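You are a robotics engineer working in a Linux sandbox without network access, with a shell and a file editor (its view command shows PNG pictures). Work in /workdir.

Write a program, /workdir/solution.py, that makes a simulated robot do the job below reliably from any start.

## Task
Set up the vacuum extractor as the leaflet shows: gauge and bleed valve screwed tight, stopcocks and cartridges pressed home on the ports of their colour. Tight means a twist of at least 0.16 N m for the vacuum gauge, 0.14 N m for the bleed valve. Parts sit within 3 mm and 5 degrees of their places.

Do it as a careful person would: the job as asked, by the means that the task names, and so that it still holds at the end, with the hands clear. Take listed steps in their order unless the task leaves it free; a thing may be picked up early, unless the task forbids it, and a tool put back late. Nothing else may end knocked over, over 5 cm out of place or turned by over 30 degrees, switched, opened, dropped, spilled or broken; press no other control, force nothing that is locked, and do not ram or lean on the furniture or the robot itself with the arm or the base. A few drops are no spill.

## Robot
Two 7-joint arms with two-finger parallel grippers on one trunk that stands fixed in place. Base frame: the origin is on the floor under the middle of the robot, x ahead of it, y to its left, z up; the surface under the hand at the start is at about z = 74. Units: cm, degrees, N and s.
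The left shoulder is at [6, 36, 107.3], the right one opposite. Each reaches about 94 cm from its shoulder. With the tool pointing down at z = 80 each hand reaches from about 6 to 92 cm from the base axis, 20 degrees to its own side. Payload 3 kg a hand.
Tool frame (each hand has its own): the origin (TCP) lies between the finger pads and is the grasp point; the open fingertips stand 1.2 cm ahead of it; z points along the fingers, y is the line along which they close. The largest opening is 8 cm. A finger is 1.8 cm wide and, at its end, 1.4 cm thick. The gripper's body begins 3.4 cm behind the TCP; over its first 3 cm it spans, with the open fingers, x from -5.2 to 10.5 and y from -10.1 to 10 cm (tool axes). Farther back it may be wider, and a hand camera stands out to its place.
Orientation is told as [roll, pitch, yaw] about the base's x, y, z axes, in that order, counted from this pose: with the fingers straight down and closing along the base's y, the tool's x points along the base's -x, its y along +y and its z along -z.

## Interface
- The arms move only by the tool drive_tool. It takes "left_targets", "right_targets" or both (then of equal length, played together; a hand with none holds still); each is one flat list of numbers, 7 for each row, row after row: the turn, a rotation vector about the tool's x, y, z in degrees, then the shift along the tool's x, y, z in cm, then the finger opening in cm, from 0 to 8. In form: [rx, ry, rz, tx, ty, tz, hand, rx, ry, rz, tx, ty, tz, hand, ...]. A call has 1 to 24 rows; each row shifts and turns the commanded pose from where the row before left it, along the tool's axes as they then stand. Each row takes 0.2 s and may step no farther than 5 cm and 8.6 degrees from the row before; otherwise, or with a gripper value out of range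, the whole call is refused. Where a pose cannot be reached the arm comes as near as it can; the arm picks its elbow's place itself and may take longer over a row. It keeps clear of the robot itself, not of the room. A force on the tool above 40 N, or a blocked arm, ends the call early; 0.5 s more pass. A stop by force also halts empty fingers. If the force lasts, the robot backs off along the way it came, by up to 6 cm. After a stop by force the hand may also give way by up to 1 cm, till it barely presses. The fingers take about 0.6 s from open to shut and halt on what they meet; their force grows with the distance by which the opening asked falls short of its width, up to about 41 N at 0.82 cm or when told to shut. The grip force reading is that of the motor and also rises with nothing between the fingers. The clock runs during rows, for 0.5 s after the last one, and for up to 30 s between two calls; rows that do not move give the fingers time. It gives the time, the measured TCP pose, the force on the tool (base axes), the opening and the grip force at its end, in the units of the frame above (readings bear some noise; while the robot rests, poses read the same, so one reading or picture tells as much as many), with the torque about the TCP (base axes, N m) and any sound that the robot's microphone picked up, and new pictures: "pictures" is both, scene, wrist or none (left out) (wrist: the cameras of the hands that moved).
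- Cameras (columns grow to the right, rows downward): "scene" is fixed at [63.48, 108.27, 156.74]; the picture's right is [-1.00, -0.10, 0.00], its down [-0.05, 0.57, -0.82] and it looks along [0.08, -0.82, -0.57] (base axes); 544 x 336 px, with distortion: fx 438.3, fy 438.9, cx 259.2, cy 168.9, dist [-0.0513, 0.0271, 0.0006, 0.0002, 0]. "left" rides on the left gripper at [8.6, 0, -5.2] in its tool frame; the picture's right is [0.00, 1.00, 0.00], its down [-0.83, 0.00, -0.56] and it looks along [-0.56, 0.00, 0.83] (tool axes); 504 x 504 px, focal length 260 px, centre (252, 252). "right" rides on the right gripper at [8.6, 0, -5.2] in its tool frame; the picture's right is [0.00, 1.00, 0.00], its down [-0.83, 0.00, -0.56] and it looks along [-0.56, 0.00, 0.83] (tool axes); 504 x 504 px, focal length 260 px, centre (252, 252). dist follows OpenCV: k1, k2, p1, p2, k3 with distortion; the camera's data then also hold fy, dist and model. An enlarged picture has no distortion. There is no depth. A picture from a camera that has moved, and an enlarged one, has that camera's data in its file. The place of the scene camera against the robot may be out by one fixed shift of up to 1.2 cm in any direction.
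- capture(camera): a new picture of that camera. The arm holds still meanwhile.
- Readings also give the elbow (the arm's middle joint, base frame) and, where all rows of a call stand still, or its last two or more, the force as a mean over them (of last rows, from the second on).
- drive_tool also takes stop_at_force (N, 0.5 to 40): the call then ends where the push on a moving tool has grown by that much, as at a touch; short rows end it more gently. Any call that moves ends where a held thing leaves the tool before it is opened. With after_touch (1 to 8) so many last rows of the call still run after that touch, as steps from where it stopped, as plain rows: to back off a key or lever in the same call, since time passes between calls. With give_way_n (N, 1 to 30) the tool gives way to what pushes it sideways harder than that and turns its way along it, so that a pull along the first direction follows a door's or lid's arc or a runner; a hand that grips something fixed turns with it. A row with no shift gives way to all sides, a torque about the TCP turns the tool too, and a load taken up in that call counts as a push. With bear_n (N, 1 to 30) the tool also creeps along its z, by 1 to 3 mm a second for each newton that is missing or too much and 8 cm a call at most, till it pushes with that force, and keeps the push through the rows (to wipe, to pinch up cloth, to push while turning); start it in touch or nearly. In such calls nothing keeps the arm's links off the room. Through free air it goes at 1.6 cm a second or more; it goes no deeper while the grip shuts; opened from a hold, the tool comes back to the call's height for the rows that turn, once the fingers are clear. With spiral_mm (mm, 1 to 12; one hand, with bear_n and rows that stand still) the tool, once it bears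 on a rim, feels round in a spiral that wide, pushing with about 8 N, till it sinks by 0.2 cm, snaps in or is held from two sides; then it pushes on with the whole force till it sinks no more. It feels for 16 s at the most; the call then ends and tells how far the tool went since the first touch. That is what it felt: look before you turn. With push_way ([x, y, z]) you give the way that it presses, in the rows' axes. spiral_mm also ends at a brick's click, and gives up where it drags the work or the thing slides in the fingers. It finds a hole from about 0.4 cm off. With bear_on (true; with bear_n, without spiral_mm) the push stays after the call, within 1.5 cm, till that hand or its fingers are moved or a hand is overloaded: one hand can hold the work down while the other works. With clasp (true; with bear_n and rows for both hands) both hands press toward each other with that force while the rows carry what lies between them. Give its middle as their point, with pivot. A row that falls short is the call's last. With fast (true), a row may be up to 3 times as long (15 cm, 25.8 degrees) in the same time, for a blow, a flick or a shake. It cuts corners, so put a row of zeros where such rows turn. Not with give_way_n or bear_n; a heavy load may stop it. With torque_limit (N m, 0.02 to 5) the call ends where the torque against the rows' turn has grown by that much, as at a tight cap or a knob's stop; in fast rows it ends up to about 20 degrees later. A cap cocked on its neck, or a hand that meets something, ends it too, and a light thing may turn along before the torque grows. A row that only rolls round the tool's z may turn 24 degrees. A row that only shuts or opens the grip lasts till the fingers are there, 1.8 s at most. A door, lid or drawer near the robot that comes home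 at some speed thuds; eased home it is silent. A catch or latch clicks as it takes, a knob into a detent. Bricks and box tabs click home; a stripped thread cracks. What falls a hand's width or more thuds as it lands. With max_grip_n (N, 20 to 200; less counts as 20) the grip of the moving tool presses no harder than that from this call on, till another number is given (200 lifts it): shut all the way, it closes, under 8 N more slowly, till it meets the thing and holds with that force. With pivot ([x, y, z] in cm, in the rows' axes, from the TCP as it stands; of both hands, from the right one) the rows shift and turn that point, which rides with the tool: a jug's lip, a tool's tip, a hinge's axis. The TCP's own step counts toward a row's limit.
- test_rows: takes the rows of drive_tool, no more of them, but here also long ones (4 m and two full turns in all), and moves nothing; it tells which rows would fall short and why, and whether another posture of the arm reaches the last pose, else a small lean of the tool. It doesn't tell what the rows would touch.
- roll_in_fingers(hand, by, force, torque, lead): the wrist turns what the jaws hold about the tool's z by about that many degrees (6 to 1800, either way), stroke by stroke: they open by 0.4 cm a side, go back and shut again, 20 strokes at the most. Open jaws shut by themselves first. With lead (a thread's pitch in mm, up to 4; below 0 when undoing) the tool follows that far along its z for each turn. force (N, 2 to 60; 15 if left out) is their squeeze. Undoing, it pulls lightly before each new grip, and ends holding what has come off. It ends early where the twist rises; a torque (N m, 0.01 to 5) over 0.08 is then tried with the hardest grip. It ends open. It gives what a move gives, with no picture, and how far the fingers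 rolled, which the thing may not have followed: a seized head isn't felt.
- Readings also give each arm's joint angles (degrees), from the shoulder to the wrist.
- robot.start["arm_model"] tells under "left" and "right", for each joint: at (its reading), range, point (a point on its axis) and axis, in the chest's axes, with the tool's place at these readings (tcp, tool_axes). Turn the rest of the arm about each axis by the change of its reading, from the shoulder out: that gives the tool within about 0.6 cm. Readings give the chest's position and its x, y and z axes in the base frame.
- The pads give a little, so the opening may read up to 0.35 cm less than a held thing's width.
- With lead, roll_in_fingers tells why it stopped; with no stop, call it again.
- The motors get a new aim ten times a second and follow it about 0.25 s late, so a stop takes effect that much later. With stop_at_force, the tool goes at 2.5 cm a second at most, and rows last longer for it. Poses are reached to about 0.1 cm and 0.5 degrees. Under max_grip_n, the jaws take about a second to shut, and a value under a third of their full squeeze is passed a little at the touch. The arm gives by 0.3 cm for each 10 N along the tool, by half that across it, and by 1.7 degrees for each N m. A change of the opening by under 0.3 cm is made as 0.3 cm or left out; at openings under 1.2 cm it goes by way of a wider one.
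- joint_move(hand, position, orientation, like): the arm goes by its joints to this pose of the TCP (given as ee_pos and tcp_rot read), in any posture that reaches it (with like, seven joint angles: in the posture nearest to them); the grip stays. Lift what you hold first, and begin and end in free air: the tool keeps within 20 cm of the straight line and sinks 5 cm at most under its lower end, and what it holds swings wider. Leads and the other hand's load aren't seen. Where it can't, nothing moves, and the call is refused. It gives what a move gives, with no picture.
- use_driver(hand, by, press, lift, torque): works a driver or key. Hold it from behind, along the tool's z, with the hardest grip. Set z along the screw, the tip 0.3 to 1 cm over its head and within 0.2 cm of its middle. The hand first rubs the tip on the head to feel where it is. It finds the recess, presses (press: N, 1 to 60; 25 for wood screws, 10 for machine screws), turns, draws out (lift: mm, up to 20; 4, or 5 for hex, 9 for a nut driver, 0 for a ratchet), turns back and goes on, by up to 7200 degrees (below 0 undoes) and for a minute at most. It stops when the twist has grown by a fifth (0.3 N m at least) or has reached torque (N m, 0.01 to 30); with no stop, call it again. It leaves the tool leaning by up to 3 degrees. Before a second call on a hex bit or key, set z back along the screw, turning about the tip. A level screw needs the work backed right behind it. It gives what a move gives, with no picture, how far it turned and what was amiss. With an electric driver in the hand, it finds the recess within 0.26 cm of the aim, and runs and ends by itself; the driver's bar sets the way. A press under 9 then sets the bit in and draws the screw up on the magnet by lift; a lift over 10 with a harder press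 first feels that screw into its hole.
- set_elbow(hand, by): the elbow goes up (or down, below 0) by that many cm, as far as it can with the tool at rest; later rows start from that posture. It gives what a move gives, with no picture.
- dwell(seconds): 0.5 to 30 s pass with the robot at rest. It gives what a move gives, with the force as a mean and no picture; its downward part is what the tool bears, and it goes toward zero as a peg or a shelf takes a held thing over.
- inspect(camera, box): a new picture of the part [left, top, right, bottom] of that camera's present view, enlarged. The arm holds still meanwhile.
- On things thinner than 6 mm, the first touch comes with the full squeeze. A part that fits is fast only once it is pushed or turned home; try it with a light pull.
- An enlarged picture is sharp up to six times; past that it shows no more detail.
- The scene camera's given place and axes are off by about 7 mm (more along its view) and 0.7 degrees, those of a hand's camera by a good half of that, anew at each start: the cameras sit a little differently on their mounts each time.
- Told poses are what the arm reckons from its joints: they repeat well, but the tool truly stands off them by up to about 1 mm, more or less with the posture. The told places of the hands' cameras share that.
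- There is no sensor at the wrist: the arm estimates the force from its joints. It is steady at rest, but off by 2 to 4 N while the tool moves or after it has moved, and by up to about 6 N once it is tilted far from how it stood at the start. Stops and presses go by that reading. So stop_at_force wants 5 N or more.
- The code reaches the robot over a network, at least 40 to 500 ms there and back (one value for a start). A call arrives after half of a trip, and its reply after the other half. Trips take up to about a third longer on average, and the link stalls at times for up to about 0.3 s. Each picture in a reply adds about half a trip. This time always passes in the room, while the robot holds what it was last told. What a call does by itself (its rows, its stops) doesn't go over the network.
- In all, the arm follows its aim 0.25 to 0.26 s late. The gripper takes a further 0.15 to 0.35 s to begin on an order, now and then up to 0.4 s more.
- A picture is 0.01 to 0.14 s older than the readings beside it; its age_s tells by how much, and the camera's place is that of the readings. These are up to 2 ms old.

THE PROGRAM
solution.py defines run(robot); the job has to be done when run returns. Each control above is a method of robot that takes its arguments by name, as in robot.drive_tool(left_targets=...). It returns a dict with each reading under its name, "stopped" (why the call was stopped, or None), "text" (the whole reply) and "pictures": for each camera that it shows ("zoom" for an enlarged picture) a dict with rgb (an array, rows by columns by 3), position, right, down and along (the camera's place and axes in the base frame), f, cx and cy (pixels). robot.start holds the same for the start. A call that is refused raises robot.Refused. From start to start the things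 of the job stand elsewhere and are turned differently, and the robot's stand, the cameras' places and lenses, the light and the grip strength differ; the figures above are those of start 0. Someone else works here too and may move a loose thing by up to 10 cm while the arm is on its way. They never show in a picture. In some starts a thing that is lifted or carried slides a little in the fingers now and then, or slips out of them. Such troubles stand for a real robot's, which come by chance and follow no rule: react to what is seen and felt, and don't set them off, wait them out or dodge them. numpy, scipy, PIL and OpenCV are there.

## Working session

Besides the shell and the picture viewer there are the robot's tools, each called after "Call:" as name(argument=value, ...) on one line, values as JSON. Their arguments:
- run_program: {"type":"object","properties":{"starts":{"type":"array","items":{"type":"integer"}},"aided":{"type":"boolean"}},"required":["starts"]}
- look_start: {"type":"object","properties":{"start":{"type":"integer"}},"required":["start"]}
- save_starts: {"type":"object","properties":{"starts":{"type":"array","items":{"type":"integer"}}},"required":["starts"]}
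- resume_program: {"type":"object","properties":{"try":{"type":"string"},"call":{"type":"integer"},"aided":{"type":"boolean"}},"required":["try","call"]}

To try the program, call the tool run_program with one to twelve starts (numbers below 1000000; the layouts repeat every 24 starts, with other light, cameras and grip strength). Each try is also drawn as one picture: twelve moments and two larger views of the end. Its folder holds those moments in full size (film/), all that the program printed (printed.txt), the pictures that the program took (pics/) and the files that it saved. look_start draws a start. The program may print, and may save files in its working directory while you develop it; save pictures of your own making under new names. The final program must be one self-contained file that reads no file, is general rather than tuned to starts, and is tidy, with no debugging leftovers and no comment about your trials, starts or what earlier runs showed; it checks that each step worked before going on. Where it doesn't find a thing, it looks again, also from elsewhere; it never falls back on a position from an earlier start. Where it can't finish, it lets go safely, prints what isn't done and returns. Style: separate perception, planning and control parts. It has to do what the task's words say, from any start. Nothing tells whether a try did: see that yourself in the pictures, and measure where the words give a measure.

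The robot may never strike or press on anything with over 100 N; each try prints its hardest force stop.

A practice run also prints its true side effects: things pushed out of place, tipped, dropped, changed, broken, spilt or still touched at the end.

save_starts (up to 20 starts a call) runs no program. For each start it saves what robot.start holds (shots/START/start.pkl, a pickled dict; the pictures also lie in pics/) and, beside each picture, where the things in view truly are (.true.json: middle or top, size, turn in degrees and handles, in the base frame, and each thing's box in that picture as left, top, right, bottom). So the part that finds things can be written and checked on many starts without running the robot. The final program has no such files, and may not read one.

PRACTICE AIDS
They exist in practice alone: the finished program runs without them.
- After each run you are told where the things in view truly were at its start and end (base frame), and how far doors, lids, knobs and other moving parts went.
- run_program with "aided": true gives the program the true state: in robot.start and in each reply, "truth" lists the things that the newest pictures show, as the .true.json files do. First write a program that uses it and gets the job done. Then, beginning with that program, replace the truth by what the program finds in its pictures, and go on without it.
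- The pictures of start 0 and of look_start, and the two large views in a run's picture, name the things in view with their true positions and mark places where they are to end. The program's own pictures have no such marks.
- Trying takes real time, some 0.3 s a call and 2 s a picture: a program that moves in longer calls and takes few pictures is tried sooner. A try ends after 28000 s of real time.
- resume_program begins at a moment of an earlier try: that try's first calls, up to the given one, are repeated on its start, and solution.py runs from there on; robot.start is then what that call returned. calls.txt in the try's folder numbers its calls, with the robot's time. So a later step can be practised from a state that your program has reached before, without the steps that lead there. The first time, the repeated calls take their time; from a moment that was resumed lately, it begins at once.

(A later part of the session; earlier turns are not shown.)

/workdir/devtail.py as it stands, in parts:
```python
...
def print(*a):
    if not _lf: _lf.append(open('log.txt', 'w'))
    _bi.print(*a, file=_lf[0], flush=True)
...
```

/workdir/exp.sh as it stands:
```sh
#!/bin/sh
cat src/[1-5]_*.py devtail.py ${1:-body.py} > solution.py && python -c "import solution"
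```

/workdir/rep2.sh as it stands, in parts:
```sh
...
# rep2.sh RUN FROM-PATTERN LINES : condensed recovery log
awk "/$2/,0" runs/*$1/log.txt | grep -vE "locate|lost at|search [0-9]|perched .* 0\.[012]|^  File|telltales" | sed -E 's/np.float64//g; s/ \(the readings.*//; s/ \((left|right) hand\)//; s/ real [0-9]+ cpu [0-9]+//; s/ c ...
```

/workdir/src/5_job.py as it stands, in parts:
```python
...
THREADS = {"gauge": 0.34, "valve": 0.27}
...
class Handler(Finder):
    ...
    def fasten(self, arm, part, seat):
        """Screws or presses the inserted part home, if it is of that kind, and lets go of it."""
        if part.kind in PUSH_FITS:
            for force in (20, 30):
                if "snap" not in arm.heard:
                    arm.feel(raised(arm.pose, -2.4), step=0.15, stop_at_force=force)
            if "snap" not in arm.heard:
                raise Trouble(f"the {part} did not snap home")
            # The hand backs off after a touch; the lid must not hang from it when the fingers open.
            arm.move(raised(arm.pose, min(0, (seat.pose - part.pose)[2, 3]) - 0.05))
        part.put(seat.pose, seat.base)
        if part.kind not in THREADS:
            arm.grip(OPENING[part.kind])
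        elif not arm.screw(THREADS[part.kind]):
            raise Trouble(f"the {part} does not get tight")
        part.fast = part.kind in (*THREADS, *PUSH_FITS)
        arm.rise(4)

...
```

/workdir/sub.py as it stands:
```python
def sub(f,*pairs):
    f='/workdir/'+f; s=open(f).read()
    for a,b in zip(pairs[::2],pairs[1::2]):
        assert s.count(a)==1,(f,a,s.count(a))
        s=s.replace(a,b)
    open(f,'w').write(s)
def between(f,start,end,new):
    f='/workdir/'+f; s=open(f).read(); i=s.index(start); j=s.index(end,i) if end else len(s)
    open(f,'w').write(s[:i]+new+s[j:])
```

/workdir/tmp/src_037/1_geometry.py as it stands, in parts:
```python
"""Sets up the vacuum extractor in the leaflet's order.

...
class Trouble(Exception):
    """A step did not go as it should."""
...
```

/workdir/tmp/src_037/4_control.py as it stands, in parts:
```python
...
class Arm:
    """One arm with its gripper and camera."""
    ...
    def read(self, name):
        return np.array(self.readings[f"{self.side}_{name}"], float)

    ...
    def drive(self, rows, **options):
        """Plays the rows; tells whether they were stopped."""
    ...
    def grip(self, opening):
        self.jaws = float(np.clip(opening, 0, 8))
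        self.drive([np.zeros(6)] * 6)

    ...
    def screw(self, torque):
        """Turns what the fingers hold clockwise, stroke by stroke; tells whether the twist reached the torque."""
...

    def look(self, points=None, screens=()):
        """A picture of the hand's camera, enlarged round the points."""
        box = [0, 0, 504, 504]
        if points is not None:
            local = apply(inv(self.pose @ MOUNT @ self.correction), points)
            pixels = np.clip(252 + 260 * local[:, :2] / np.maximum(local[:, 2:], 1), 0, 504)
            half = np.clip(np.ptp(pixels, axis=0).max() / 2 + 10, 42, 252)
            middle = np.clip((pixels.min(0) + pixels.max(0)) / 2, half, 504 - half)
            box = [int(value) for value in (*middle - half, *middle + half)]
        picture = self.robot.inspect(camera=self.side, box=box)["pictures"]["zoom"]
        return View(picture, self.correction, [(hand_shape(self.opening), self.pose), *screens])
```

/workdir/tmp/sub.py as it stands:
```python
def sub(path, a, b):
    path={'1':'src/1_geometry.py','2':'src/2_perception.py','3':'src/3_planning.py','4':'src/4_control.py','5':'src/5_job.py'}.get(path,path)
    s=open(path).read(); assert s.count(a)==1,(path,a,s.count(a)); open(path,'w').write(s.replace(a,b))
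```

```bash
cd /workdir; for r in 040 041; do sed -E "s/extractor //g; s/np.float64//g" runs/${r}_start176/log.txt | cut -c1-170; done
```

```text
start {'tank': (-70.0, 79.8), 'lid': (-70.0, 85.9), 'vacuum gauge': (-67.0, 89.4), 'gauge block': (-65.0, 74.8)} hand yaw 179.7 Tz -0.02
gripped {'tank': (-70.0, 79.8), 'lid': (-70.0, 85.9), 'vacuum gauge': (-67.0, 89.4), 'gauge block': (-65.0, 74.8)} hand yaw -126.3 Tz -0.06
turn 0 {'tank': (-70.0, 79.8), 'lid': (-70.0, 85.9), 'vacuum gauge': (-68.0, 89.4), 'gauge block': (-65.0, 74.8)} hand yaw -126.9 Tz 0.03
turn 1 {'tank': (-70.0, 79.8), 'lid': (-70.0, 85.9), 'vacuum gauge': (-68.0, 89.4), 'gauge block': (-65.0, 74.8)} hand yaw -127.5 Tz 0.23
turn 2 {'tank': (-70.0, 79.8), 'lid': (-70.0, 85.9), 'vacuum gauge': (-70.0, 89.4), 'gauge block': (-65.0, 74.8)} hand yaw -128.7 Tz 0.2
turn 3 {'tank': (-70.0, 79.8), 'lid': (-70.0, 85.9), 'vacuum gauge': (-70.0, 89.4), 'gauge block': (-65.0, 74.8)} hand yaw -129.6 Tz 0.16
turn 4 {'tank': (-70.0, 79.8), 'lid': (-70.0, 85.9), 'vacuum gauge': (-71.0, 89.4), 'gauge block': (-65.0, 74.8)} hand yaw -130.0 Tz 0.55
turn 5 {'tank': (-70.0, 79.8), 'lid': (-71.0, 85.9), 'vacuum gauge': (-71.0, 89.4), 'gauge block': (-65.0, 74.8)} hand yaw -130.9 Tz 0.55
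turn 6 {'tank': (-70.0, 79.8), 'lid': (-71.0, 85.9), 'vacuum gauge': (-71.0, 89.4), 'gauge block': (-65.0, 74.8)} hand yaw -132.0 Tz 0.55
turn 7 {'tank': (-70.0, 79.8), 'lid': (-71.0, 85.9), 'vacuum gauge': (-71.0, 89.4), 'gauge block': (-65.0, 74.8)} hand yaw -133.2 Tz 0.38
turn 8 {'tank': (-70.0, 79.8), 'lid': (-71.0, 85.9), 'vacuum gauge': (-71.0, 89.4), 'gauge block': (-65.0, 74.8)} hand yaw -133.9 Tz 0.38
turn 9 {'tank': (-70.0, 79.8), 'lid': (-71.0, 85.9), 'vacuum gauge': (-71.0, 89.4), 'gauge block': (-65.0, 74.8)} hand yaw -135.5 Tz 0.38
open {'tank': (-70.0, 79.8), 'lid': (-71.0, 85.9), 'vacuum gauge': (-71.0, 89.4), 'gauge block': (-65.0, 74.8)} hand yaw -136.0 Tz -0.09
start {'tank': (-70.0, 79.8), 'lid': (-69.0, 85.9), 'bleed valve': (-60.0, 89.3)} hand yaw -75.9 Tz -0.03
gripped {'tank': (-70.0, 79.8), 'lid': (-69.0, 85.9), 'bleed valve': (-60.0, 89.3)} hand yaw -76.0 Tz -0.04
turn 0 {'tank': (-70.0, 79.8), 'lid': (-70.0, 85.9), 'bleed valve': (-60.0, 89.3)} hand yaw -76.5 Tz 0.11
turn 1 {'tank': (-70.0, 79.8), 'lid': (-70.0, 85.9), 'bleed valve': (-61.0, 89.3)} hand yaw -77.0 Tz 0.39
turn 2 {'tank': (-70.0, 79.8), 'lid': (-70.0, 85.9), 'bleed valve': (-61.0, 89.3)} hand yaw -78.3 Tz 0.3
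turn 3 {'tank': (-70.0, 79.8), 'lid': (-70.0, 85.9), 'bleed valve': (-61.0, 89.3)} hand yaw -79.1 Tz 0.25
turn 4 {'tank': (-70.0, 79.8), 'lid': (-70.0, 85.9), 'bleed valve': (-61.0, 89.3)} hand yaw -80.4 Tz 0.23
turn 5 {'tank': (-70.0, 79.8), 'lid': (-70.0, 85.9), 'bleed valve': (-61.0, 89.3)} hand yaw -81.3 Tz 0.25
turn 6 {'tank': (-70.0, 79.8), 'lid': (-70.0, 85.9), 'bleed valve': (-61.0, 89.3)} hand yaw -82.1 Tz 0.31
turn 7 {'tank': (-70.0, 79.8), 'lid': (-70.0, 85.9), 'bleed valve': (-61.0, 89.3)} hand yaw -83.6 Tz 0.32
turn 8 {'tank': (-70.0, 79.8), 'lid': (-70.0, 85.9), 'bleed valve': (-61.0, 89.3)} hand yaw -84.5 Tz 0.31
turn 9 {'tank': (-70.0, 79.8), 'lid': (-70.0, 85.9), 'bleed valve': (-61.0, 89.3)} hand yaw -85.4 Tz 0.31
open {'tank': (-70.0, 79.8), 'lid': (-70.0, 85.9), 'bleed valve': (-60.0, 89.3)} hand yaw -85.9 Tz 0.04
```

```bash
cd /workdir && python - <<'E'
exec(open('tmp/sub.py').read())
sub('4','''    def look(self''','''    def snug(self, torque):
        """A last, slow stroke with the hardest grip, which takes a screwed part up to its stop."""
        opening, degree = self.jaws, np.r_[0, 0, 1.0, 0, 0, 0]
        self.drive([-6 * degree] * 2)
        self.grip(0)
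        self.drive([0.5 * degree] * 20, torque_limit=torque)
        self.grip(opening)

    def look(self''')
E
cat > tmp/b9.py <<'E'

def run(robot):
    R = dict(robot.start); arm = Arm(robot, 'left', R); arm.jaws = arm.opening
    kind = 'gauge' if arm.opening > 5 else 'valve'
    def truth(tag):
        T = {t['name'][-5:]: float(t['yaw']) for cam in ('left', 'scene') for t in robot.capture(camera=cam).get('truth', []) if t['name'].endswith((kind, 'lid', 'tank'))}
        print(tag, T, 'hand yaw', arm.read('tcp_rot')[2], 'Tz', arm.read('wrist_torque')[2])
    truth('start'); arm.snug(0.45); truth('snug')
    for again in range(2):
        o = arm.jaws; arm.drive([np.r_[0, 0, -8, 0, 0, 0]] * 3); arm.grip(0); arm.drive([np.r_[0, 0, -1, 0, 0, 0]] * 8); arm.grip(o); truth('undone')
        arm.snug((0.45, 0.55)[again]); truth('snug')
E
./exp.sh tmp/b9.py
```

```text
(no output)
```

Call:
resume_program(try="039_start176", call=175, aided=true)

```text
start 176: the program ran to its end; ended at 512 s after 32 calls; force stops 0; side effects: none; picture: runs/042_start176/film.png
truly, at the start (base frame, cm): extractor tank middle [76.8, 2.2, 79.8], turned -73.0 degrees; collection rack middle [60.1, 36.4, 79.0], turned -99.0 degrees; collection tube middle [84.9, 41.5, 79.3], turned -98.0 degrees; collection tube middle [84.3, 37.0, 79.3], turned -98.0 degrees; collection tube middle [83.7, 32.6, 79.3], turned -98.0 degrees; collection tube middle [83.1, 28.1, 79.3], turned -98.0 degrees; extractor lid middle [63.0, -28.0, 76.6], turned -98.0 degrees; vacuum gauge middle [70.7, 35.8, 76.5], turned -65.0 degrees; bleed valve middle [73.2, 30.3, 76.4], turned -65.0 degrees; red stopcock middle [73.8, -27.4, 76.3], turned -85.0 degrees; yellow stopcock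 middle [72.9, -18.5, 76.3], turned -85.0 degrees; green stopcock middle [74.2, -31.9, 76.3], turned -85.0 degrees; blue stopcock middle [73.4, -22.9, 76.3], turned -85.0 degrees; red extraction cartridge middle [82.2, -20.0, 78.2], turned -69.0 degrees; yellow extraction cartridge middle [85.3, -28.5, 78.2], turned -69.0 degrees; green extraction cartridge middle [80.6, -15.8, 78.2], turned -69.0 degrees
truly, at the end (base frame, cm): extractor tank middle [67.7, 5.0, 79.8], turned -70.0 degrees; collection rack middle [67.8, 4.9, 80.0], turned -70.0 degrees; collection tube middle [66.8, 7.5, 80.2], turned -81.0 degrees; collection tube middle [65.5, 11.1, 80.2], turned -60.0 degrees; extractor lid middle [67.6, 5.0, 85.9], turned -70.0 degrees; vacuum gauge middle [64.1, 14.8, 89.4], turned -69.0 degrees; bleed valve middle [73.2, 30.3, 76.4], turned -65.0 degrees; red stopcock middle [73.8, -27.4, 76.3], turned -85.0 degrees; yellow stopcock middle [72.9, -18.5, 76.3], turned -85.0 degrees; green stopcock middle [74.2, -31.9, 76.3], turned -85.0 degrees; blue stopcock middle [73.4, -22.9, 76.3], turned -85.0 degrees; red extraction cartridge middle [82.2, -20.0, 78.2], turned -69.0 degrees; yellow extraction cartridge middle [85.3, -28.5, 78.2], turned -69.0 degrees; green extraction cartridge middle [80.6, -15.8, 78.2], turned -69.0 degrees; blue extraction cartridge middle [83.8, -24.3, 78.2], turned -69.0 degrees; gauge block middle [72.0, 33.1, 74.8], turned -65.0 degrees
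```

```bash
cd /workdir && cut -c1-260 runs/042_start176/log.txt
```

```text
start {' tank': -70.0, 'r lid': -70.0, 'gauge': -67.0} hand yaw 179.7 Tz -0.02
    drive {'torque_limit': 0.45}  call 0 t 470.3 [64.06, 14.65, 90.62] [0.0, -0.3, -172.0] F [-0.3, 1.5, -0.9] Tz -0.05 o 3.89 26.0 row 11 (left hand): the torque grew by the amount asked 
snug {' tank': -70.0, 'r lid': -70.0, 'gauge': -70.0} hand yaw -172.0 Tz -0.01
undone {' tank': -70.0, 'r lid': -70.0, 'gauge': -63.0} hand yaw -139.8 Tz -0.02
    drive {'torque_limit': 0.45}  call 0 t 490.4 [64.13, 14.66, 90.63] [-0.3, -0.1, -135.9] F [-0.7, 1.5, 1.2] Tz -0.02 o 3.94 25.6 row 19 (left hand): the torque grew by the amount asked 
snug {' tank': -70.0, 'r lid': -71.0, 'gauge': -71.0} hand yaw -135.9 Tz -0.07
undone {' tank': -70.0, 'r lid': -70.0, 'gauge': -63.0} hand yaw -103.9 Tz -0.07
snug {' tank': -70.0, 'r lid': -70.0, 'gauge': -69.0} hand yaw -101.8 Tz -0.08
```

```bash
cd /workdir && python - <<'E'
exec(open('tmp/sub.py').read())
sub('4','''        self.drive([-6 * degree] * 2)
        self.grip(0)
        self.drive([0.5 * degree] * 20, torque_limit=torque)
''','''        self.drive([-8 * degree] * 2)
        self.grip(0)
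        self.drive([0.6 * degree] * 24, torque_limit=torque)
''')
sub('5','''        elif not arm.screw(THREADS[part.kind]):
            raise Trouble(f"the {part} does not get tight")
''','''        elif arm.screw(THREADS[part.kind]):
            arm.snug(THREADS[part.kind] + 0.11)
        else:
            raise Trouble(f"the {part} does not get tight")
''')
E
./exp.sh && echo built
```

```text
built
```

Call:
run_program(starts=[177,178,179,180,181,182,183,184,185,186,187,188])

```text
start 177: the program ran to its end; ended at 1177 s after 463 calls; force stops 0; side effects: none; picture: runs/043_start177/film.png
truly, at the start (base frame, cm): extractor tank middle [71.8, 8.3, 79.8], turned -118.0 degrees; collection rack middle [58.9, 35.3, 79.0], turned -90.0 degrees; collection tube middle [83.0, 44.2, 79.3], turned -105.0 degrees; collection tube middle [81.8, 39.8, 79.3], turned -105.0 degrees; collection tube middle [80.7, 35.5, 79.3], turned -105.0 degrees; collection tube middle [79.5, 31.1, 79.3], turned -105.0 degrees; extractor lid middle [58.1, -25.1, 76.6], turned -92.0 degrees; vacuum gauge middle [68.2, 34.0, 76.5], turned -99.0 degrees; bleed valve middle [67.3, 28.1, 76.4], turned -99.0 degrees; red stopcock middle [71.1, -22.2, 76.3], turned -93.0 degrees; yellow stopcock middle [71.6, -13.2, 76.3], turned -93.0 degrees; green stopcock middle [70.9, -26.7, 76.3], turned -93.0 degrees; blue stopcock middle [71.3, -17.7, 76.3], turned -93.0 degrees; red extraction cartridge middle [80.0, -14.1, 78.2], turned -72.0 degrees; yellow extraction cartridge middle [82.8, -22.7, 78.2], turned -72.0 degrees; green extraction cartridge middle [78.6, -9.9, 78.2], turned -72.0 degrees
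truly, at the end (base frame, cm): extractor tank middle [67.9, 5.1, 79.8], turned -80.0 degrees; collection rack middle [68.0, 5.0, 80.0], turned -80.0 degrees; collection tube middle [67.4, 7.8, 80.2], turned -80.0 degrees; collection tube middle [68.4, 2.2, 80.2], turned -80.0 degrees; collection tube middle [66.8, 11.4, 80.2], turned -70.0 degrees; collection tube middle [69.1, -1.5, 80.2], turned -69.0 degrees; extractor lid middle [68.0, 5.1, 85.9], turned -80.0 degrees; vacuum gauge middle [66.1, 15.3, 89.4], turned -80.0 degrees; bleed valve middle [69.8, -5.2, 89.3], turned -99.0 degrees; red stopcock middle [66.4, 11.5, 88.7], turned -79.0 degrees; yellow stopcock middle [67.1, 7.7, 88.7], turned -79.0 degrees; green stopcock middle [68.1, 2.2, 88.7], turned -80.0 degrees; blue stopcock middle [68.8, -1.5, 88.7], turned -79.0 degrees; red extraction cartridge middle [66.8, 11.6, 93.2], turned -30.0 degrees; yellow extraction cartridge middle [67.5, 7.8, 93.3], turned -30.0 degrees; green extraction cartridge middle [68.5, 2.3, 93.3], turned -110.0 degrees

start 178: the program ran to its end; ended at 1055 s after 371 calls; force stops 0; side effects: none; picture: runs/043_start178/film.png
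truly, at the start (base frame, cm): extractor tank middle [78.1, 6.3, 79.8], turned -74.0 degrees; collection rack middle [58.5, 34.5, 79.0], turned -92.0 degrees; collection tube middle [85.3, 42.3, 79.3], turned -112.0 degrees; collection tube middle [83.6, 38.1, 79.3], turned -112.0 degrees; collection tube middle [81.9, 34.0, 79.3], turned -112.0 degrees; collection tube middle [80.2, 29.8, 79.3], turned -112.0 degrees; extractor lid middle [59.0, -12.4, 76.6], turned -88.0 degrees; vacuum gauge middle [69.8, 35.3, 76.5], turned -111.0 degrees; bleed valve middle [67.6, 29.7, 76.4], turned -111.0 degrees; red stopcock middle [72.1, -20.0, 76.3], turned -70.0 degrees; yellow stopcock middle [69.1, -11.5, 76.3], turned -70.0 degrees; green stopcock middle [73.6, -24.3, 76.3], turned -70.0 degrees; blue stopcock middle [70.6, -15.8, 76.3], turned -70.0 degrees; red extraction cartridge middle [83.7, -23.2, 78.2], turned -69.0 degrees; yellow extraction cartridge middle [86.9, -31.6, 78.2], turned -69.0 degrees; green extraction cartridge middle [82.1, -19.0, 78.2], turned -69.0 degrees
truly, at the end (base frame, cm): extractor tank middle [66.9, 7.1, 79.8], turned -70.0 degrees; collection rack middle [66.9, 7.0, 80.0], turned -70.0 degrees; collection tube middle [66.0, 9.7, 80.2], turned -87.0 degrees; collection tube middle [67.9, 4.4, 80.2], turned -160.0 degrees; collection tube middle [64.6, 13.3, 80.2], turned -70.0 degrees; collection tube middle [69.2, 0.8, 80.2], turned -100.0 degrees; extractor lid middle [66.9, 7.0, 85.9], turned -70.0 degrees; vacuum gauge middle [63.3, 16.8, 89.4], turned -70.0 degrees; bleed valve middle [70.5, -2.7, 89.3], turned -110.0 degrees; red stopcock middle [64.3, 13.1, 88.7], turned -70.0 degrees; yellow stopcock middle [65.6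, 9.5, 88.7], turned -69.0 degrees; green stopcock middle [67.5, 4.3, 88.7], turned -70.0 degrees; blue stopcock middle [68.9, 0.7, 88.7], turned -69.0 degrees; red extraction cartridge middle [64.7, 13.2, 93.3], turned -60.0 degrees; yellow extraction cartridge middle [66.0, 9.7, 93.3], turned -80.0 degrees; green extraction cartridge middle [67.9, 4.4, 93.2], turned -70.0 degrees

start 179: the program ran to its end; ended at 866 s after 352 calls; force stops 0; side effects: none; picture: runs/043_start179/film.png
truly, at the start (base frame, cm): extractor tank middle [79.6, 5.1, 79.8], turned -71.0 degrees; collection rack middle [60.0, 37.0, 79.0], turned -88.0 degrees; collection tube middle [78.4, 43.1, 79.3], turned -79.0 degrees; collection tube middle [79.2, 38.6, 79.3], turned -79.0 degrees; collection tube middle [80.1, 34.2, 79.3], turned -79.0 degrees; collection tube middle [80.9, 29.8, 79.3], turned -79.0 degrees; extractor lid middle [61.1, -12.7, 76.6], turned -78.0 degrees; vacuum gauge middle [69.4, 30.1, 76.5], turned -101.0 degrees; bleed valve middle [68.2, 24.2, 76.4], turned -101.0 degrees; red stopcock middle [70.9, -25.0, 76.3], turned -95.0 degrees; yellow stopcock middle [71.7, -16.0, 76.3], turned -95.0 degrees; green stopcock middle [70.5, -29.5, 76.3], turned -95.0 degrees; blue stopcock middle [71.3, -20.5, 76.3], turned -95.0 degrees; red extraction cartridge middle [84.6, -17.0, 78.2], turned -102.0 degrees; yellow extraction cartridge middle [82.7, -25.8, 78.2], turned -102.0 degrees; green extraction cartridge middle [85.6, -12.6, 78.2], turned -102.0 degrees
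truly, at the end (base frame, cm): extractor tank middle [68.0, 5.0, 79.8], turned -70.0 degrees; collection rack middle [67.9, 4.9, 80.0], turned -70.0 degrees; collection tube middle [67.0, 7.6, 80.2], turned -51.0 degrees; collection tube middle [68.8, 2.2, 80.2], turned -51.0 degrees; collection tube middle [65.7, 11.2, 80.2], turned -41.0 degrees; collection tube middle [70.1, -1.3, 80.2], turned -42.0 degrees; extractor lid middle [68.1, 5.0, 85.9], turned -70.0 degrees; vacuum gauge middle [64.6, 14.7, 89.4], turned -70.0 degrees; bleed valve middle [71.6, -4.8, 89.3], turned -106.0 degrees; red stopcock middle [65.5, 11.0, 88.7], turned -69.0 degrees; yellow stopcock middle [66.8, 7.5, 88.7], turned -69.0 degrees; green stopcock middle [68.7, 2.2, 88.7], turned -71.0 degrees; blue stopcock middle [70.0, -1.4, 88.7], turned -69.0 degrees; red extraction cartridge middle [65.9, 11.2, 93.3], turned -81.0 degrees; yellow extraction cartridge middle [67.1, 7.6, 93.3], turned -80.0 degrees; green extraction cartridge middle [69.1, 2.3, 93.2], turned -150.0 degrees

start 180: the program ran to its end; ended at 874 s after 355 calls; force stops 0; side effects: none; picture: runs/043_start180/film.png
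truly, at the start (base frame, cm): extractor tank middle [77.8, 9.3, 79.8], turned -98.0 degrees; collection rack middle [63.8, 29.7, 79.0], turned -95.0 degrees; collection tube middle [88.4, 40.0, 79.3], turned -103.0 degrees; collection tube middle [87.3, 35.6, 79.3], turned -103.0 degrees; collection tube middle [86.3, 31.3, 79.3], turned -103.0 degrees; collection tube middle [85.3, 26.9, 79.3], turned -103.0 degrees; extractor lid middle [59.4, -23.8, 76.6], turned -96.0 degrees; vacuum gauge middle [76.8, 36.1, 76.5], turned -91.0 degrees; bleed valve middle [76.7, 30.1, 76.4], turned -91.0 degrees; red stopcock middle [69.2, -24.3, 76.3], turned -94.0 degrees; yellow stopcock middle [69.9, -15.3, 76.3], turned -94.0 degrees; green stopcock middle [68.9, -28.8, 76.3], turned -94.0 degrees; blue stopcock middle [69.6, -19.8, 76.3], turned -94.0 degrees; red extraction cartridge middle [81.1, -17.1, 78.2], turned -70.0 degrees; yellow extraction cartridge middle [84.1, -25.5, 78.2], turned -70.0 degrees; green extraction cartridge middle [79.6, -12.8, 78.2], turned -70.0 degrees
truly, at the end (base frame, cm): extractor tank middle [66.0, 3.1, 79.8], turned -110.0 degrees; collection rack middle [66.0, 3.2, 80.0], turned -110.0 degrees; collection tube middle [67.1, 5.9, 80.2], turned -20.0 degrees; collection tube middle [65.0, 0.6, 80.2], turned 109.0 degrees; collection tube middle [68.4, 9.4, 80.2], turned 20.0 degrees; collection tube middle [63.7, -2.9, 80.2], turned -10.0 degrees; extractor lid middle [66.0, 3.1, 85.9], turned -110.0 degrees; vacuum gauge middle [69.6, 12.8, 89.4], turned -110.0 degrees; bleed valve middle [62.4, -6.7, 89.3], turned -91.0 degrees; red stopcock middle [67.9, 9.4, 88.7], turned -110.0 degrees; yellow stopcock middle [66.6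, 5.8, 88.7], turned -111.0 degrees; green stopcock middle [64.7, 0.6, 88.7], turned -110.0 degrees; blue stopcock middle [63.4, -3.0, 88.7], turned -110.0 degrees; red extraction cartridge middle [68.3, 9.3, 93.3], turned -31.0 degrees; yellow extraction cartridge middle [67.0, 5.7, 93.2], turned -70.0 degrees; green extraction cartridge middle [65.0, 0.5, 93.2], turned -70.0 degrees

start 181: the program ran to its end; ended at 4128 s after 1029 calls; force stops 3, the hardest at 40 N; side effects: none; picture: runs/043_start181/film.png
truly, at the start (base frame, cm): extractor tank middle [76.6, 2.8, 79.8], turned -74.0 degrees; collection rack middle [59.9, 35.3, 79.0], turned -83.0 degrees; collection tube middle [87.0, 32.3, 79.3], turned -120.0 degrees; collection tube middle [84.7, 28.4, 79.3], turned -120.0 degrees; collection tube middle [82.5, 24.5, 79.3], turned -120.0 degrees; collection tube middle [80.2, 20.6, 79.3], turned -120.0 degrees; extractor lid middle [62.3, -13.4, 76.6], turned -91.0 degrees; vacuum gauge middle [71.9, 26.2, 76.5], turned -115.0 degrees; bleed valve middle [69.4, 20.7, 76.4], turned -115.0 degrees; red stopcock middle [70.0, -25.6, 76.3], turned -88.0 degrees; yellow stopcock middle [69.8, -16.6, 76.3], turned -88.0 degrees; green stopcock middle [70.2, -30.1, 76.3], turned -88.0 degrees; blue stopcock middle [69.9, -21.1, 76.3], turned -88.0 degrees; red extraction cartridge middle [84.4, -19.1, 78.2], turned -124.0 degrees; yellow extraction cartridge middle [79.4, -26.6, 78.2], turned -124.0 degrees; green extraction cartridge middle [86.9, -15.4, 78.2], turned -124.0 degrees
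truly, at the end (base frame, cm): extractor tank middle [58.1, 12.9, 79.8], turned -90.0 degrees; collection rack middle [58.0, 12.8, 80.0], turned -90.0 degrees; collection tube middle [58.0, 15.7, 80.2], turned 100.0 degrees; collection tube middle [57.9, 10.0, 80.2], turned -111.0 degrees; collection tube middle [57.9, 19.4, 80.2], turned -90.0 degrees; collection tube middle [57.9, 6.2, 80.2], turned -101.0 degrees; extractor lid middle [58.1, 13.0, 85.9], turned -91.0 degrees; vacuum gauge middle [58.2, 23.4, 89.4], turned -91.0 degrees; bleed valve middle [57.9, 2.6, 89.3], turned -22.0 degrees; red stopcock middle [57.8, 19.6, 88.7], turned -90.0 degrees; yellow stopcock middle [57.7, 15.8, 88.7], turned -90.0 degrees; green stopcock middle [57.6, 10.2, 88.7], turned -91.0 degrees; blue stopcock middle [57.6, 6.4, 88.7], turned -90.0 degrees; red extraction cartridge middle [58.1, 19.6, 93.3], turned -161.0 degrees; yellow extraction cartridge middle [58.1, 15.8, 93.2], turned -151.0 degrees; green extraction cartridge middle [58.0, 10.2, 93.2], turned 129.0 degrees

start 182: the program ran to its end; ended at 872 s after 358 calls; force stops 0; side effects: none; picture: runs/043_start182/film.png
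truly, at the start (base frame, cm): extractor tank middle [77.8, 2.6, 79.8], turned -109.0 degrees; collection rack middle [65.5, 31.8, 79.0], turned -100.0 degrees; collection tube middle [86.1, 37.4, 79.3], turned -88.0 degrees; collection tube middle [86.2, 32.9, 79.3], turned -88.0 degrees; collection tube middle [86.4, 28.4, 79.3], turned -88.0 degrees; collection tube middle [86.6, 23.9, 79.3], turned -88.0 degrees; extractor lid middle [58.4, -22.5, 76.6], turned -90.0 degrees; vacuum gauge middle [79.2, 25.7, 76.5], turned -113.0 degrees; bleed valve middle [76.8, 20.2, 76.4], turned -113.0 degrees; red stopcock middle [65.7, -20.7, 76.3], turned -92.0 degrees; yellow stopcock middle [66.0, -11.7, 76.3], turned -92.0 degrees; green stopcock middle [65.6, -25.2, 76.3], turned -92.0 degrees; blue stopcock middle [65.9, -16.2, 76.3], turned -92.0 degrees; red extraction cartridge middle [80.7, -21.7, 78.2], turned -86.0 degrees; yellow extraction cartridge middle [81.4, -30.7, 78.2], turned -86.0 degrees; green extraction cartridge middle [80.4, -17.2, 78.2], turned -86.0 degrees
truly, at the end (base frame, cm): extractor tank middle [62.9, 5.1, 79.8], turned -110.0 degrees; collection rack middle [63.0, 5.2, 80.0], turned -110.0 degrees; collection tube middle [64.0, 7.8, 80.2], turned 20.0 degrees; collection tube middle [62.0, 2.6, 80.2], turned 20.0 degrees; collection tube middle [65.3, 11.4, 80.2], turned 40.0 degrees; collection tube middle [60.8, -1.0, 80.2], turned 41.0 degrees; extractor lid middle [63.0, 5.0, 85.9], turned -110.0 degrees; vacuum gauge middle [66.5, 14.7, 89.4], turned -110.0 degrees; bleed valve middle [59.4, -4.8, 89.3], turned -80.0 degrees; red stopcock middle [64.8, 11.3, 88.7], turned -110.0 degrees; yellow stopcock middle [63.5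, 7.7, 88.7], turned -110.0 degrees; green stopcock middle [61.6, 2.5, 88.7], turned -110.0 degrees; blue stopcock middle [60.3, -1.1, 88.7], turned -109.0 degrees; red extraction cartridge middle [65.2, 11.2, 93.3], turned -90.0 degrees; yellow extraction cartridge middle [63.9, 7.6, 93.3], turned -89.0 degrees; green extraction cartridge middle [62.0, 2.3, 93.3], turned -90.0 degrees

start 183: the program ran to its end; ended at 986 s after 358 calls; force stops 0; side effects: none; picture: runs/043_start183/film.png
truly, at the start (base frame, cm): extractor tank middle [70.6, 5.0, 79.8], turned -106.0 degrees; collection rack middle [59.2, 32.2, 79.0], turned -87.0 degrees; collection tube middle [83.9, 38.8, 79.3], turned -87.0 degrees; collection tube middle [84.1, 34.3, 79.3], turned -87.0 degrees; collection tube middle [84.3, 29.8, 79.3], turned -87.0 degrees; collection tube middle [84.6, 25.3, 79.3], turned -87.0 degrees; extractor lid middle [62.0, -25.8, 76.6], turned -96.0 degrees; vacuum gauge middle [68.5, 35.7, 76.5], turned -82.0 degrees; bleed valve middle [69.3, 29.8, 76.4], turned -82.0 degrees; red stopcock middle [75.6, -25.8, 76.3], turned -80.0 degrees; yellow stopcock middle [73.9, -16.9, 76.3], turned -80.0 degrees; green stopcock middle [76.4, -30.2, 76.3], turned -80.0 degrees; blue stopcock middle [74.8, -21.3, 76.3], turned -80.0 degrees; red extraction cartridge middle [88.3, -17.8, 78.2], turned -117.0 degrees; yellow extraction cartridge middle [84.2, -25.8, 78.2], turned -117.0 degrees; green extraction cartridge middle [90.4, -13.8, 78.2], turned -117.0 degrees
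truly, at the end (base frame, cm): extractor tank middle [67.9, 2.1, 79.8], turned -100.0 degrees; collection rack middle [68.0, 2.0, 80.0], turned -100.0 degrees; collection tube middle [68.4, 4.9, 80.2], turned -89.0 degrees; collection tube middle [67.5, -0.7, 80.2], turned -89.0 degrees; collection tube middle [69.1, 8.6, 80.2], turned -110.0 degrees; collection tube middle [66.9, -4.4, 80.2], turned 11.0 degrees; extractor lid middle [67.8, 2.0, 85.9], turned -100.0 degrees; vacuum gauge middle [69.7, 12.3, 89.4], turned -100.0 degrees; bleed valve middle [66.0, -8.2, 89.3], turned -80.0 degrees; red stopcock middle [68.6, 8.6, 88.7], turned -100.0 degrees; yellow stopcock middle [68.0, 4.8, 88.7], turned -100.0 degrees; green stopcock middle [67.0, -0.7, 88.7], turned -101.0 degrees; blue stopcock middle [66.3, -4.4, 88.7], turned -100.0 degrees; red extraction cartridge middle [69.0, 8.5, 93.2], turned -80.0 degrees; yellow extraction cartridge middle [68.3, 4.8, 93.3], turned -110.0 degrees; green extraction cartridge middle [67.4, -0.7, 93.3], turned 0.0 degrees

start 184: the program ran to its end; ended at 1213 s after 455 calls; force stops 0; side effects: none; picture: runs/043_start184/film.png
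truly, at the start (base frame, cm): extractor tank middle [73.2, 9.9, 79.8], turned -88.0 degrees; collection rack middle [58.8, 34.0, 79.0], turned -93.0 degrees; collection tube middle [83.3, 33.8, 79.3], turned -88.0 degrees; collection tube middle [83.4, 29.3, 79.3], turned -88.0 degrees; collection tube middle [83.6, 24.8, 79.3], turned -88.0 degrees; collection tube middle [83.8, 20.3, 79.3], turned -88.0 degrees; extractor lid middle [62.2, -28.8, 76.6], turned -76.0 degrees; vacuum gauge middle [70.7, 36.1, 76.5], turned -107.0 degrees; bleed valve middle [69.0, 30.4, 76.4], turned -107.0 degrees; red stopcock middle [73.2, -18.2, 76.3], turned -100.0 degrees; yellow stopcock middle [74.9, -9.3, 76.3], turned -100.0 degrees; green stopcock middle [72.4, -22.6, 76.3], turned -100.0 degrees; blue stopcock middle [74.0, -13.8, 76.3], turned -100.0 degrees; red extraction cartridge middle [86.3, -20.2, 78.2], turned -57.0 degrees; yellow extraction cartridge middle [91.2, -27.7, 78.2], turned -57.0 degrees; green extraction cartridge middle [83.8, -16.4, 78.2], turned -57.0 degrees
truly, at the end (base frame, cm): extractor tank middle [65.9, 8.9, 79.8], turned -70.0 degrees; collection rack middle [66.0, 8.8, 80.0], turned -70.0 degrees; collection tube middle [65.1, 11.4, 80.2], turned -60.0 degrees; collection tube middle [67.0, 6.1, 80.2], turned -60.0 degrees; collection tube middle [63.8, 15.0, 80.2], turned -40.0 degrees; collection tube middle [68.1, 2.6, 80.2], turned -60.0 degrees; extractor lid middle [65.9, 8.9, 85.9], turned -70.0 degrees; vacuum gauge middle [62.4, 18.7, 89.4], turned -71.0 degrees; bleed valve middle [69.4, -0.9, 89.3], turned -115.0 degrees; red stopcock middle [63.4, 14.9, 88.7], turned -70.0 degrees; yellow stopcock middle [64.6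, 11.4, 88.7], turned -70.0 degrees; green stopcock middle [66.5, 6.1, 88.7], turned -71.0 degrees; blue stopcock middle [67.8, 2.5, 88.7], turned -69.0 degrees; red extraction cartridge middle [63.7, 15.1, 93.2], turned -61.0 degrees; yellow extraction cartridge middle [65.0, 11.5, 93.3], turned -80.0 degrees; green extraction cartridge middle [66.9, 6.2, 93.2], turned -130.0 degrees

start 185: the program ran to its end; ended at 829 s after 353 calls; force stops 0; side effects: none; picture: runs/043_start185/film.png
truly, at the start (base frame, cm): extractor tank middle [74.7, 5.7, 79.8], turned -109.0 degrees; collection rack middle [61.8, 34.6, 79.0], turned -97.0 degrees; collection tube middle [82.2, 38.5, 79.3], turned -103.0 degrees; collection tube middle [81.2, 34.1, 79.3], turned -103.0 degrees; collection tube middle [80.2, 29.7, 79.3], turned -103.0 degrees; collection tube middle [79.2, 25.3, 79.3], turned -103.0 degrees; extractor lid middle [60.3, -26.3, 76.6], turned -88.0 degrees; vacuum gauge middle [71.9, 28.6, 76.5], turned -95.0 degrees; bleed valve middle [71.4, 22.6, 76.4], turned -95.0 degrees; red stopcock middle [73.7, -20.8, 76.3], turned -94.0 degrees; yellow stopcock middle [74.2, -11.8, 76.3], turned -94.0 degrees; green stopcock middle [73.4, -25.3, 76.3], turned -94.0 degrees; blue stopcock middle [74.0, -16.3, 76.3], turned -94.0 degrees; red extraction cartridge middle [82.0, -22.1, 78.2], turned -86.0 degrees; yellow extraction cartridge middle [82.7, -31.1, 78.2], turned -86.0 degrees; green extraction cartridge middle [81.6, -17.6, 78.2], turned -86.0 degrees
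truly, at the end (base frame, cm): extractor tank middle [64.8, 5.0, 79.8], turned -100.0 degrees; collection rack middle [64.9, 4.9, 80.0], turned -100.0 degrees; collection tube middle [64.4, 2.2, 80.2], turned -100.0 degrees; collection tube middle [66.1, 11.4, 80.2], turned -90.0 degrees; collection tube middle [63.7, -1.6, 80.2], turned -70.0 degrees; extractor lid middle [64.8, 4.9, 85.9], turned -100.0 degrees; vacuum gauge middle [66.6, 15.2, 89.4], turned -100.0 degrees; bleed valve middle [63.0, -5.3, 89.3], turned -60.0 degrees; red stopcock middle [65.5, 11.5, 88.7], turned -100.0 degrees; yellow stopcock middle [64.9, 7.7, 88.7], turned -99.0 degrees; green stopcock middle [63.9, 2.2, 88.7], turned -100.0 degrees; blue stopcock middle [63.3, -1.5, 88.7], turned -100.0 degrees; red extraction cartridge middle [65.9, 11.4, 93.3], turned -50.0 degrees; yellow extraction cartridge middle [65.3, 7.7, 93.3], turned -90.0 degrees; green extraction cartridge middle [64.3, 2.2, 93.3], turned -90.0 degrees; blue extraction cartridge middle [63.7, -1.6, 93.2], turned -90.0 degrees

start 186: the program ran to its end; ended at 953 s after 368 calls; force stops 0; side effects: none; picture: runs/043_start186/film.png
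truly, at the start (base frame, cm): extractor tank middle [76.9, 2.6, 79.8], turned -70.0 degrees; collection rack middle [60.4, 28.1, 79.0], turned -79.0 degrees; collection tube middle [83.0, 34.1, 79.3], turned -85.0 degrees; collection tube middle [83.4, 29.7, 79.3], turned -85.0 degrees; collection tube middle [83.7, 25.2, 79.3], turned -85.0 degrees; collection tube middle [84.1, 20.7, 79.3], turned -85.0 degrees; extractor lid middle [62.0, -26.0, 76.6], turned -90.0 degrees; vacuum gauge middle [75.9, 33.6, 76.5], turned -113.0 degrees; bleed valve middle [73.7, 28.0, 76.4], turned -113.0 degrees; red stopcock middle [74.1, -26.0, 76.3], turned -59.0 degrees; yellow stopcock middle [69.5, -18.3, 76.3], turned -59.0 degrees; green stopcock middle [76.4, -29.9, 76.3], turned -59.0 degrees; blue stopcock middle [71.8, -22.1, 76.3], turned -59.0 degrees; red extraction cartridge middle [86.8, -18.9, 78.2], turned -98.0 degrees; yellow extraction cartridge middle [85.6, -27.8, 78.2], turned -98.0 degrees; green extraction cartridge middle [87.4, -14.5, 78.2], turned -98.0 degrees
truly, at the end (base frame, cm): extractor tank middle [68.0, 4.9, 79.8], turned -70.0 degrees; collection rack middle [68.1, 5.0, 80.0], turned -70.0 degrees; collection tube middle [67.0, 7.6, 80.2], turned -59.0 degrees; collection tube middle [69.0, 2.4, 80.2], turned -52.0 degrees; collection tube middle [65.7, 11.2, 80.2], turned -80.0 degrees; collection tube middle [70.4, -1.3, 80.2], turned -50.0 degrees; extractor lid middle [68.1, 5.0, 85.9], turned -70.0 degrees; vacuum gauge middle [64.5, 14.7, 89.4], turned -70.0 degrees; bleed valve middle [71.7, -4.8, 89.3], turned -109.0 degrees; red stopcock middle [65.4, 11.0, 88.7], turned -69.0 degrees; yellow stopcock middle [66.7,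 7.5, 88.7], turned -70.0 degrees; green stopcock middle [68.7, 2.2, 88.7], turned -71.0 degrees; blue stopcock middle [70.0, -1.4, 88.7], turned -69.0 degrees; red extraction cartridge middle [65.8, 11.2, 93.4], turned -80.0 degrees; yellow extraction cartridge middle [67.1, 7.6, 93.3], turned -50.0 degrees; green extraction cartridge middle [69.0, 2.3, 93.2], turned -150.0 degrees

start 187: the program ran to its end; ended at 1168 s after 443 calls; force stops 0; side effects: none; picture: runs/043_start187/film.png
truly, at the start (base frame, cm): extractor tank middle [71.6, 4.7, 79.8], turned -86.0 degrees; collection rack middle [60.3, 30.1, 79.0], turned -92.0 degrees; collection tube middle [81.2, 39.2, 79.3], turned -93.0 degrees; collection tube middle [81.1, 34.7, 79.3], turned -93.0 degrees; collection tube middle [80.9, 30.2, 79.3], turned -93.0 degrees; collection tube middle [80.7, 25.7, 79.3], turned -93.0 degrees; extractor lid middle [63.4, -27.6, 76.6], turned -101.0 degrees; vacuum gauge middle [70.4, 32.7, 76.5], turned -80.0 degrees; bleed valve middle [71.5, 26.8, 76.4], turned -80.0 degrees; red stopcock middle [73.0, -24.2, 76.3], turned -91.0 degrees; yellow stopcock middle [73.2, -15.2, 76.3], turned -91.0 degrees; green stopcock middle [72.9, -28.7, 76.3], turned -91.0 degrees; blue stopcock middle [73.1, -19.7, 76.3], turned -91.0 degrees; red extraction cartridge middle [82.1, -13.9, 78.2], turned -81.0 degrees; yellow extraction cartridge middle [83.6, -22.8, 78.2], turned -81.0 degrees; green extraction cartridge middle [81.4, -9.5, 78.2], turned -81.0 degrees
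truly, at the end (base frame, cm): extractor tank middle [67.8, 5.0, 79.8], turned -80.0 degrees; collection rack middle [67.7, 5.0, 80.0], turned -80.0 degrees; collection tube middle [67.1, 7.8, 80.2], turned -70.0 degrees; collection tube middle [68.1, 2.2, 80.2], turned -70.0 degrees; collection tube middle [66.5, 11.5, 80.2], turned -60.0 degrees; collection tube middle [68.8, -1.5, 80.2], turned -59.0 degrees; extractor lid middle [67.7, 4.9, 85.9], turned -80.0 degrees; vacuum gauge middle [65.9, 15.2, 89.4], turned -80.0 degrees; bleed valve middle [69.6, -5.3, 89.3], turned -80.0 degrees; red stopcock middle [66.2, 11.4, 88.7], turned -79.0 degrees; yellow stopcock middle [66.9, 7.6, 88.7], turned -80.0 degrees; green stopcock middle [67.9, 2.1, 88.7], turned -80.0 degrees; blue stopcock middle [68.5, -1.6, 88.7], turned -80.0 degrees; red extraction cartridge middle [66.6, 11.4, 93.2], turned -80.0 degrees; yellow extraction cartridge middle [67.3, 7.7, 93.2], turned -90.0 degrees; green extraction cartridge middle [68.2, 2.2, 93.3], turned -160.0 degrees

start 188: the program ran to its end; ended at 936 s after 377 calls; force stops 0; side effects: none; picture: runs/043_start188/film.png
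truly, at the start (base frame, cm): extractor tank middle [78.2, 6.8, 79.8], turned -118.0 degrees; collection rack middle [57.6, 33.5, 79.0], turned -91.0 degrees; collection tube middle [87.8, 41.0, 79.3], turned -99.0 degrees; collection tube middle [87.1, 36.5, 79.3], turned -99.0 degrees; collection tube middle [86.4, 32.1, 79.3], turned -99.0 degrees; collection tube middle [85.7, 27.6, 79.3], turned -99.0 degrees; extractor lid middle [59.9, -15.7, 76.6], turned -86.0 degrees; vacuum gauge middle [74.0, 33.3, 76.5], turned -71.0 degrees; bleed valve middle [75.9, 27.6, 76.4], turned -71.0 degrees; red stopcock middle [70.2, -26.6, 76.3], turned -88.0 degrees; yellow stopcock middle [69.9, -17.6, 76.3], turned -88.0 degrees; green stopcock middle [70.4, -31.0, 76.3], turned -88.0 degrees; blue stopcock middle [70.0, -22.1, 76.3], turned -88.0 degrees; red extraction cartridge middle [79.3, -24.3, 78.2], turned -97.0 degrees; yellow extraction cartridge middle [78.2, -33.2, 78.2], turned -97.0 degrees; green extraction cartridge middle [79.9, -19.8, 78.2], turned -97.0 degrees
truly, at the end (base frame, cm): extractor tank middle [67.9, 5.1, 79.8], turned -80.0 degrees; collection rack middle [68.0, 5.1, 80.0], turned -80.0 degrees; collection tube middle [67.5, 7.8, 80.2], turned -40.0 degrees; collection tube middle [68.4, 2.3, 80.2], turned -40.0 degrees; collection tube middle [66.8, 11.5, 80.2], turned -50.0 degrees; collection tube middle [69.1, -1.4, 80.2], turned -69.0 degrees; extractor lid middle [67.9, 5.1, 85.9], turned -80.0 degrees; vacuum gauge middle [66.2, 15.4, 89.4], turned -80.0 degrees; bleed valve middle [69.7, -5.1, 89.3], turned -71.0 degrees; red stopcock middle [66.4, 11.5, 88.7], turned -80.0 degrees; yellow stopcock middle [67.1, 7.8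, 88.7], turned -80.0 degrees; green stopcock middle [68.0, 2.3, 88.7], turned -81.0 degrees; blue stopcock middle [68.7, -1.5, 88.7], turned -80.0 degrees; red extraction cartridge middle [66.8, 11.6, 93.3], turned 0.0 degrees; yellow extraction cartridge middle [67.5, 7.9, 93.2], turned -90.0 degrees; green extraction cartridge middle [68.4, 2.4, 93.3], turned -100.0 degrees
```

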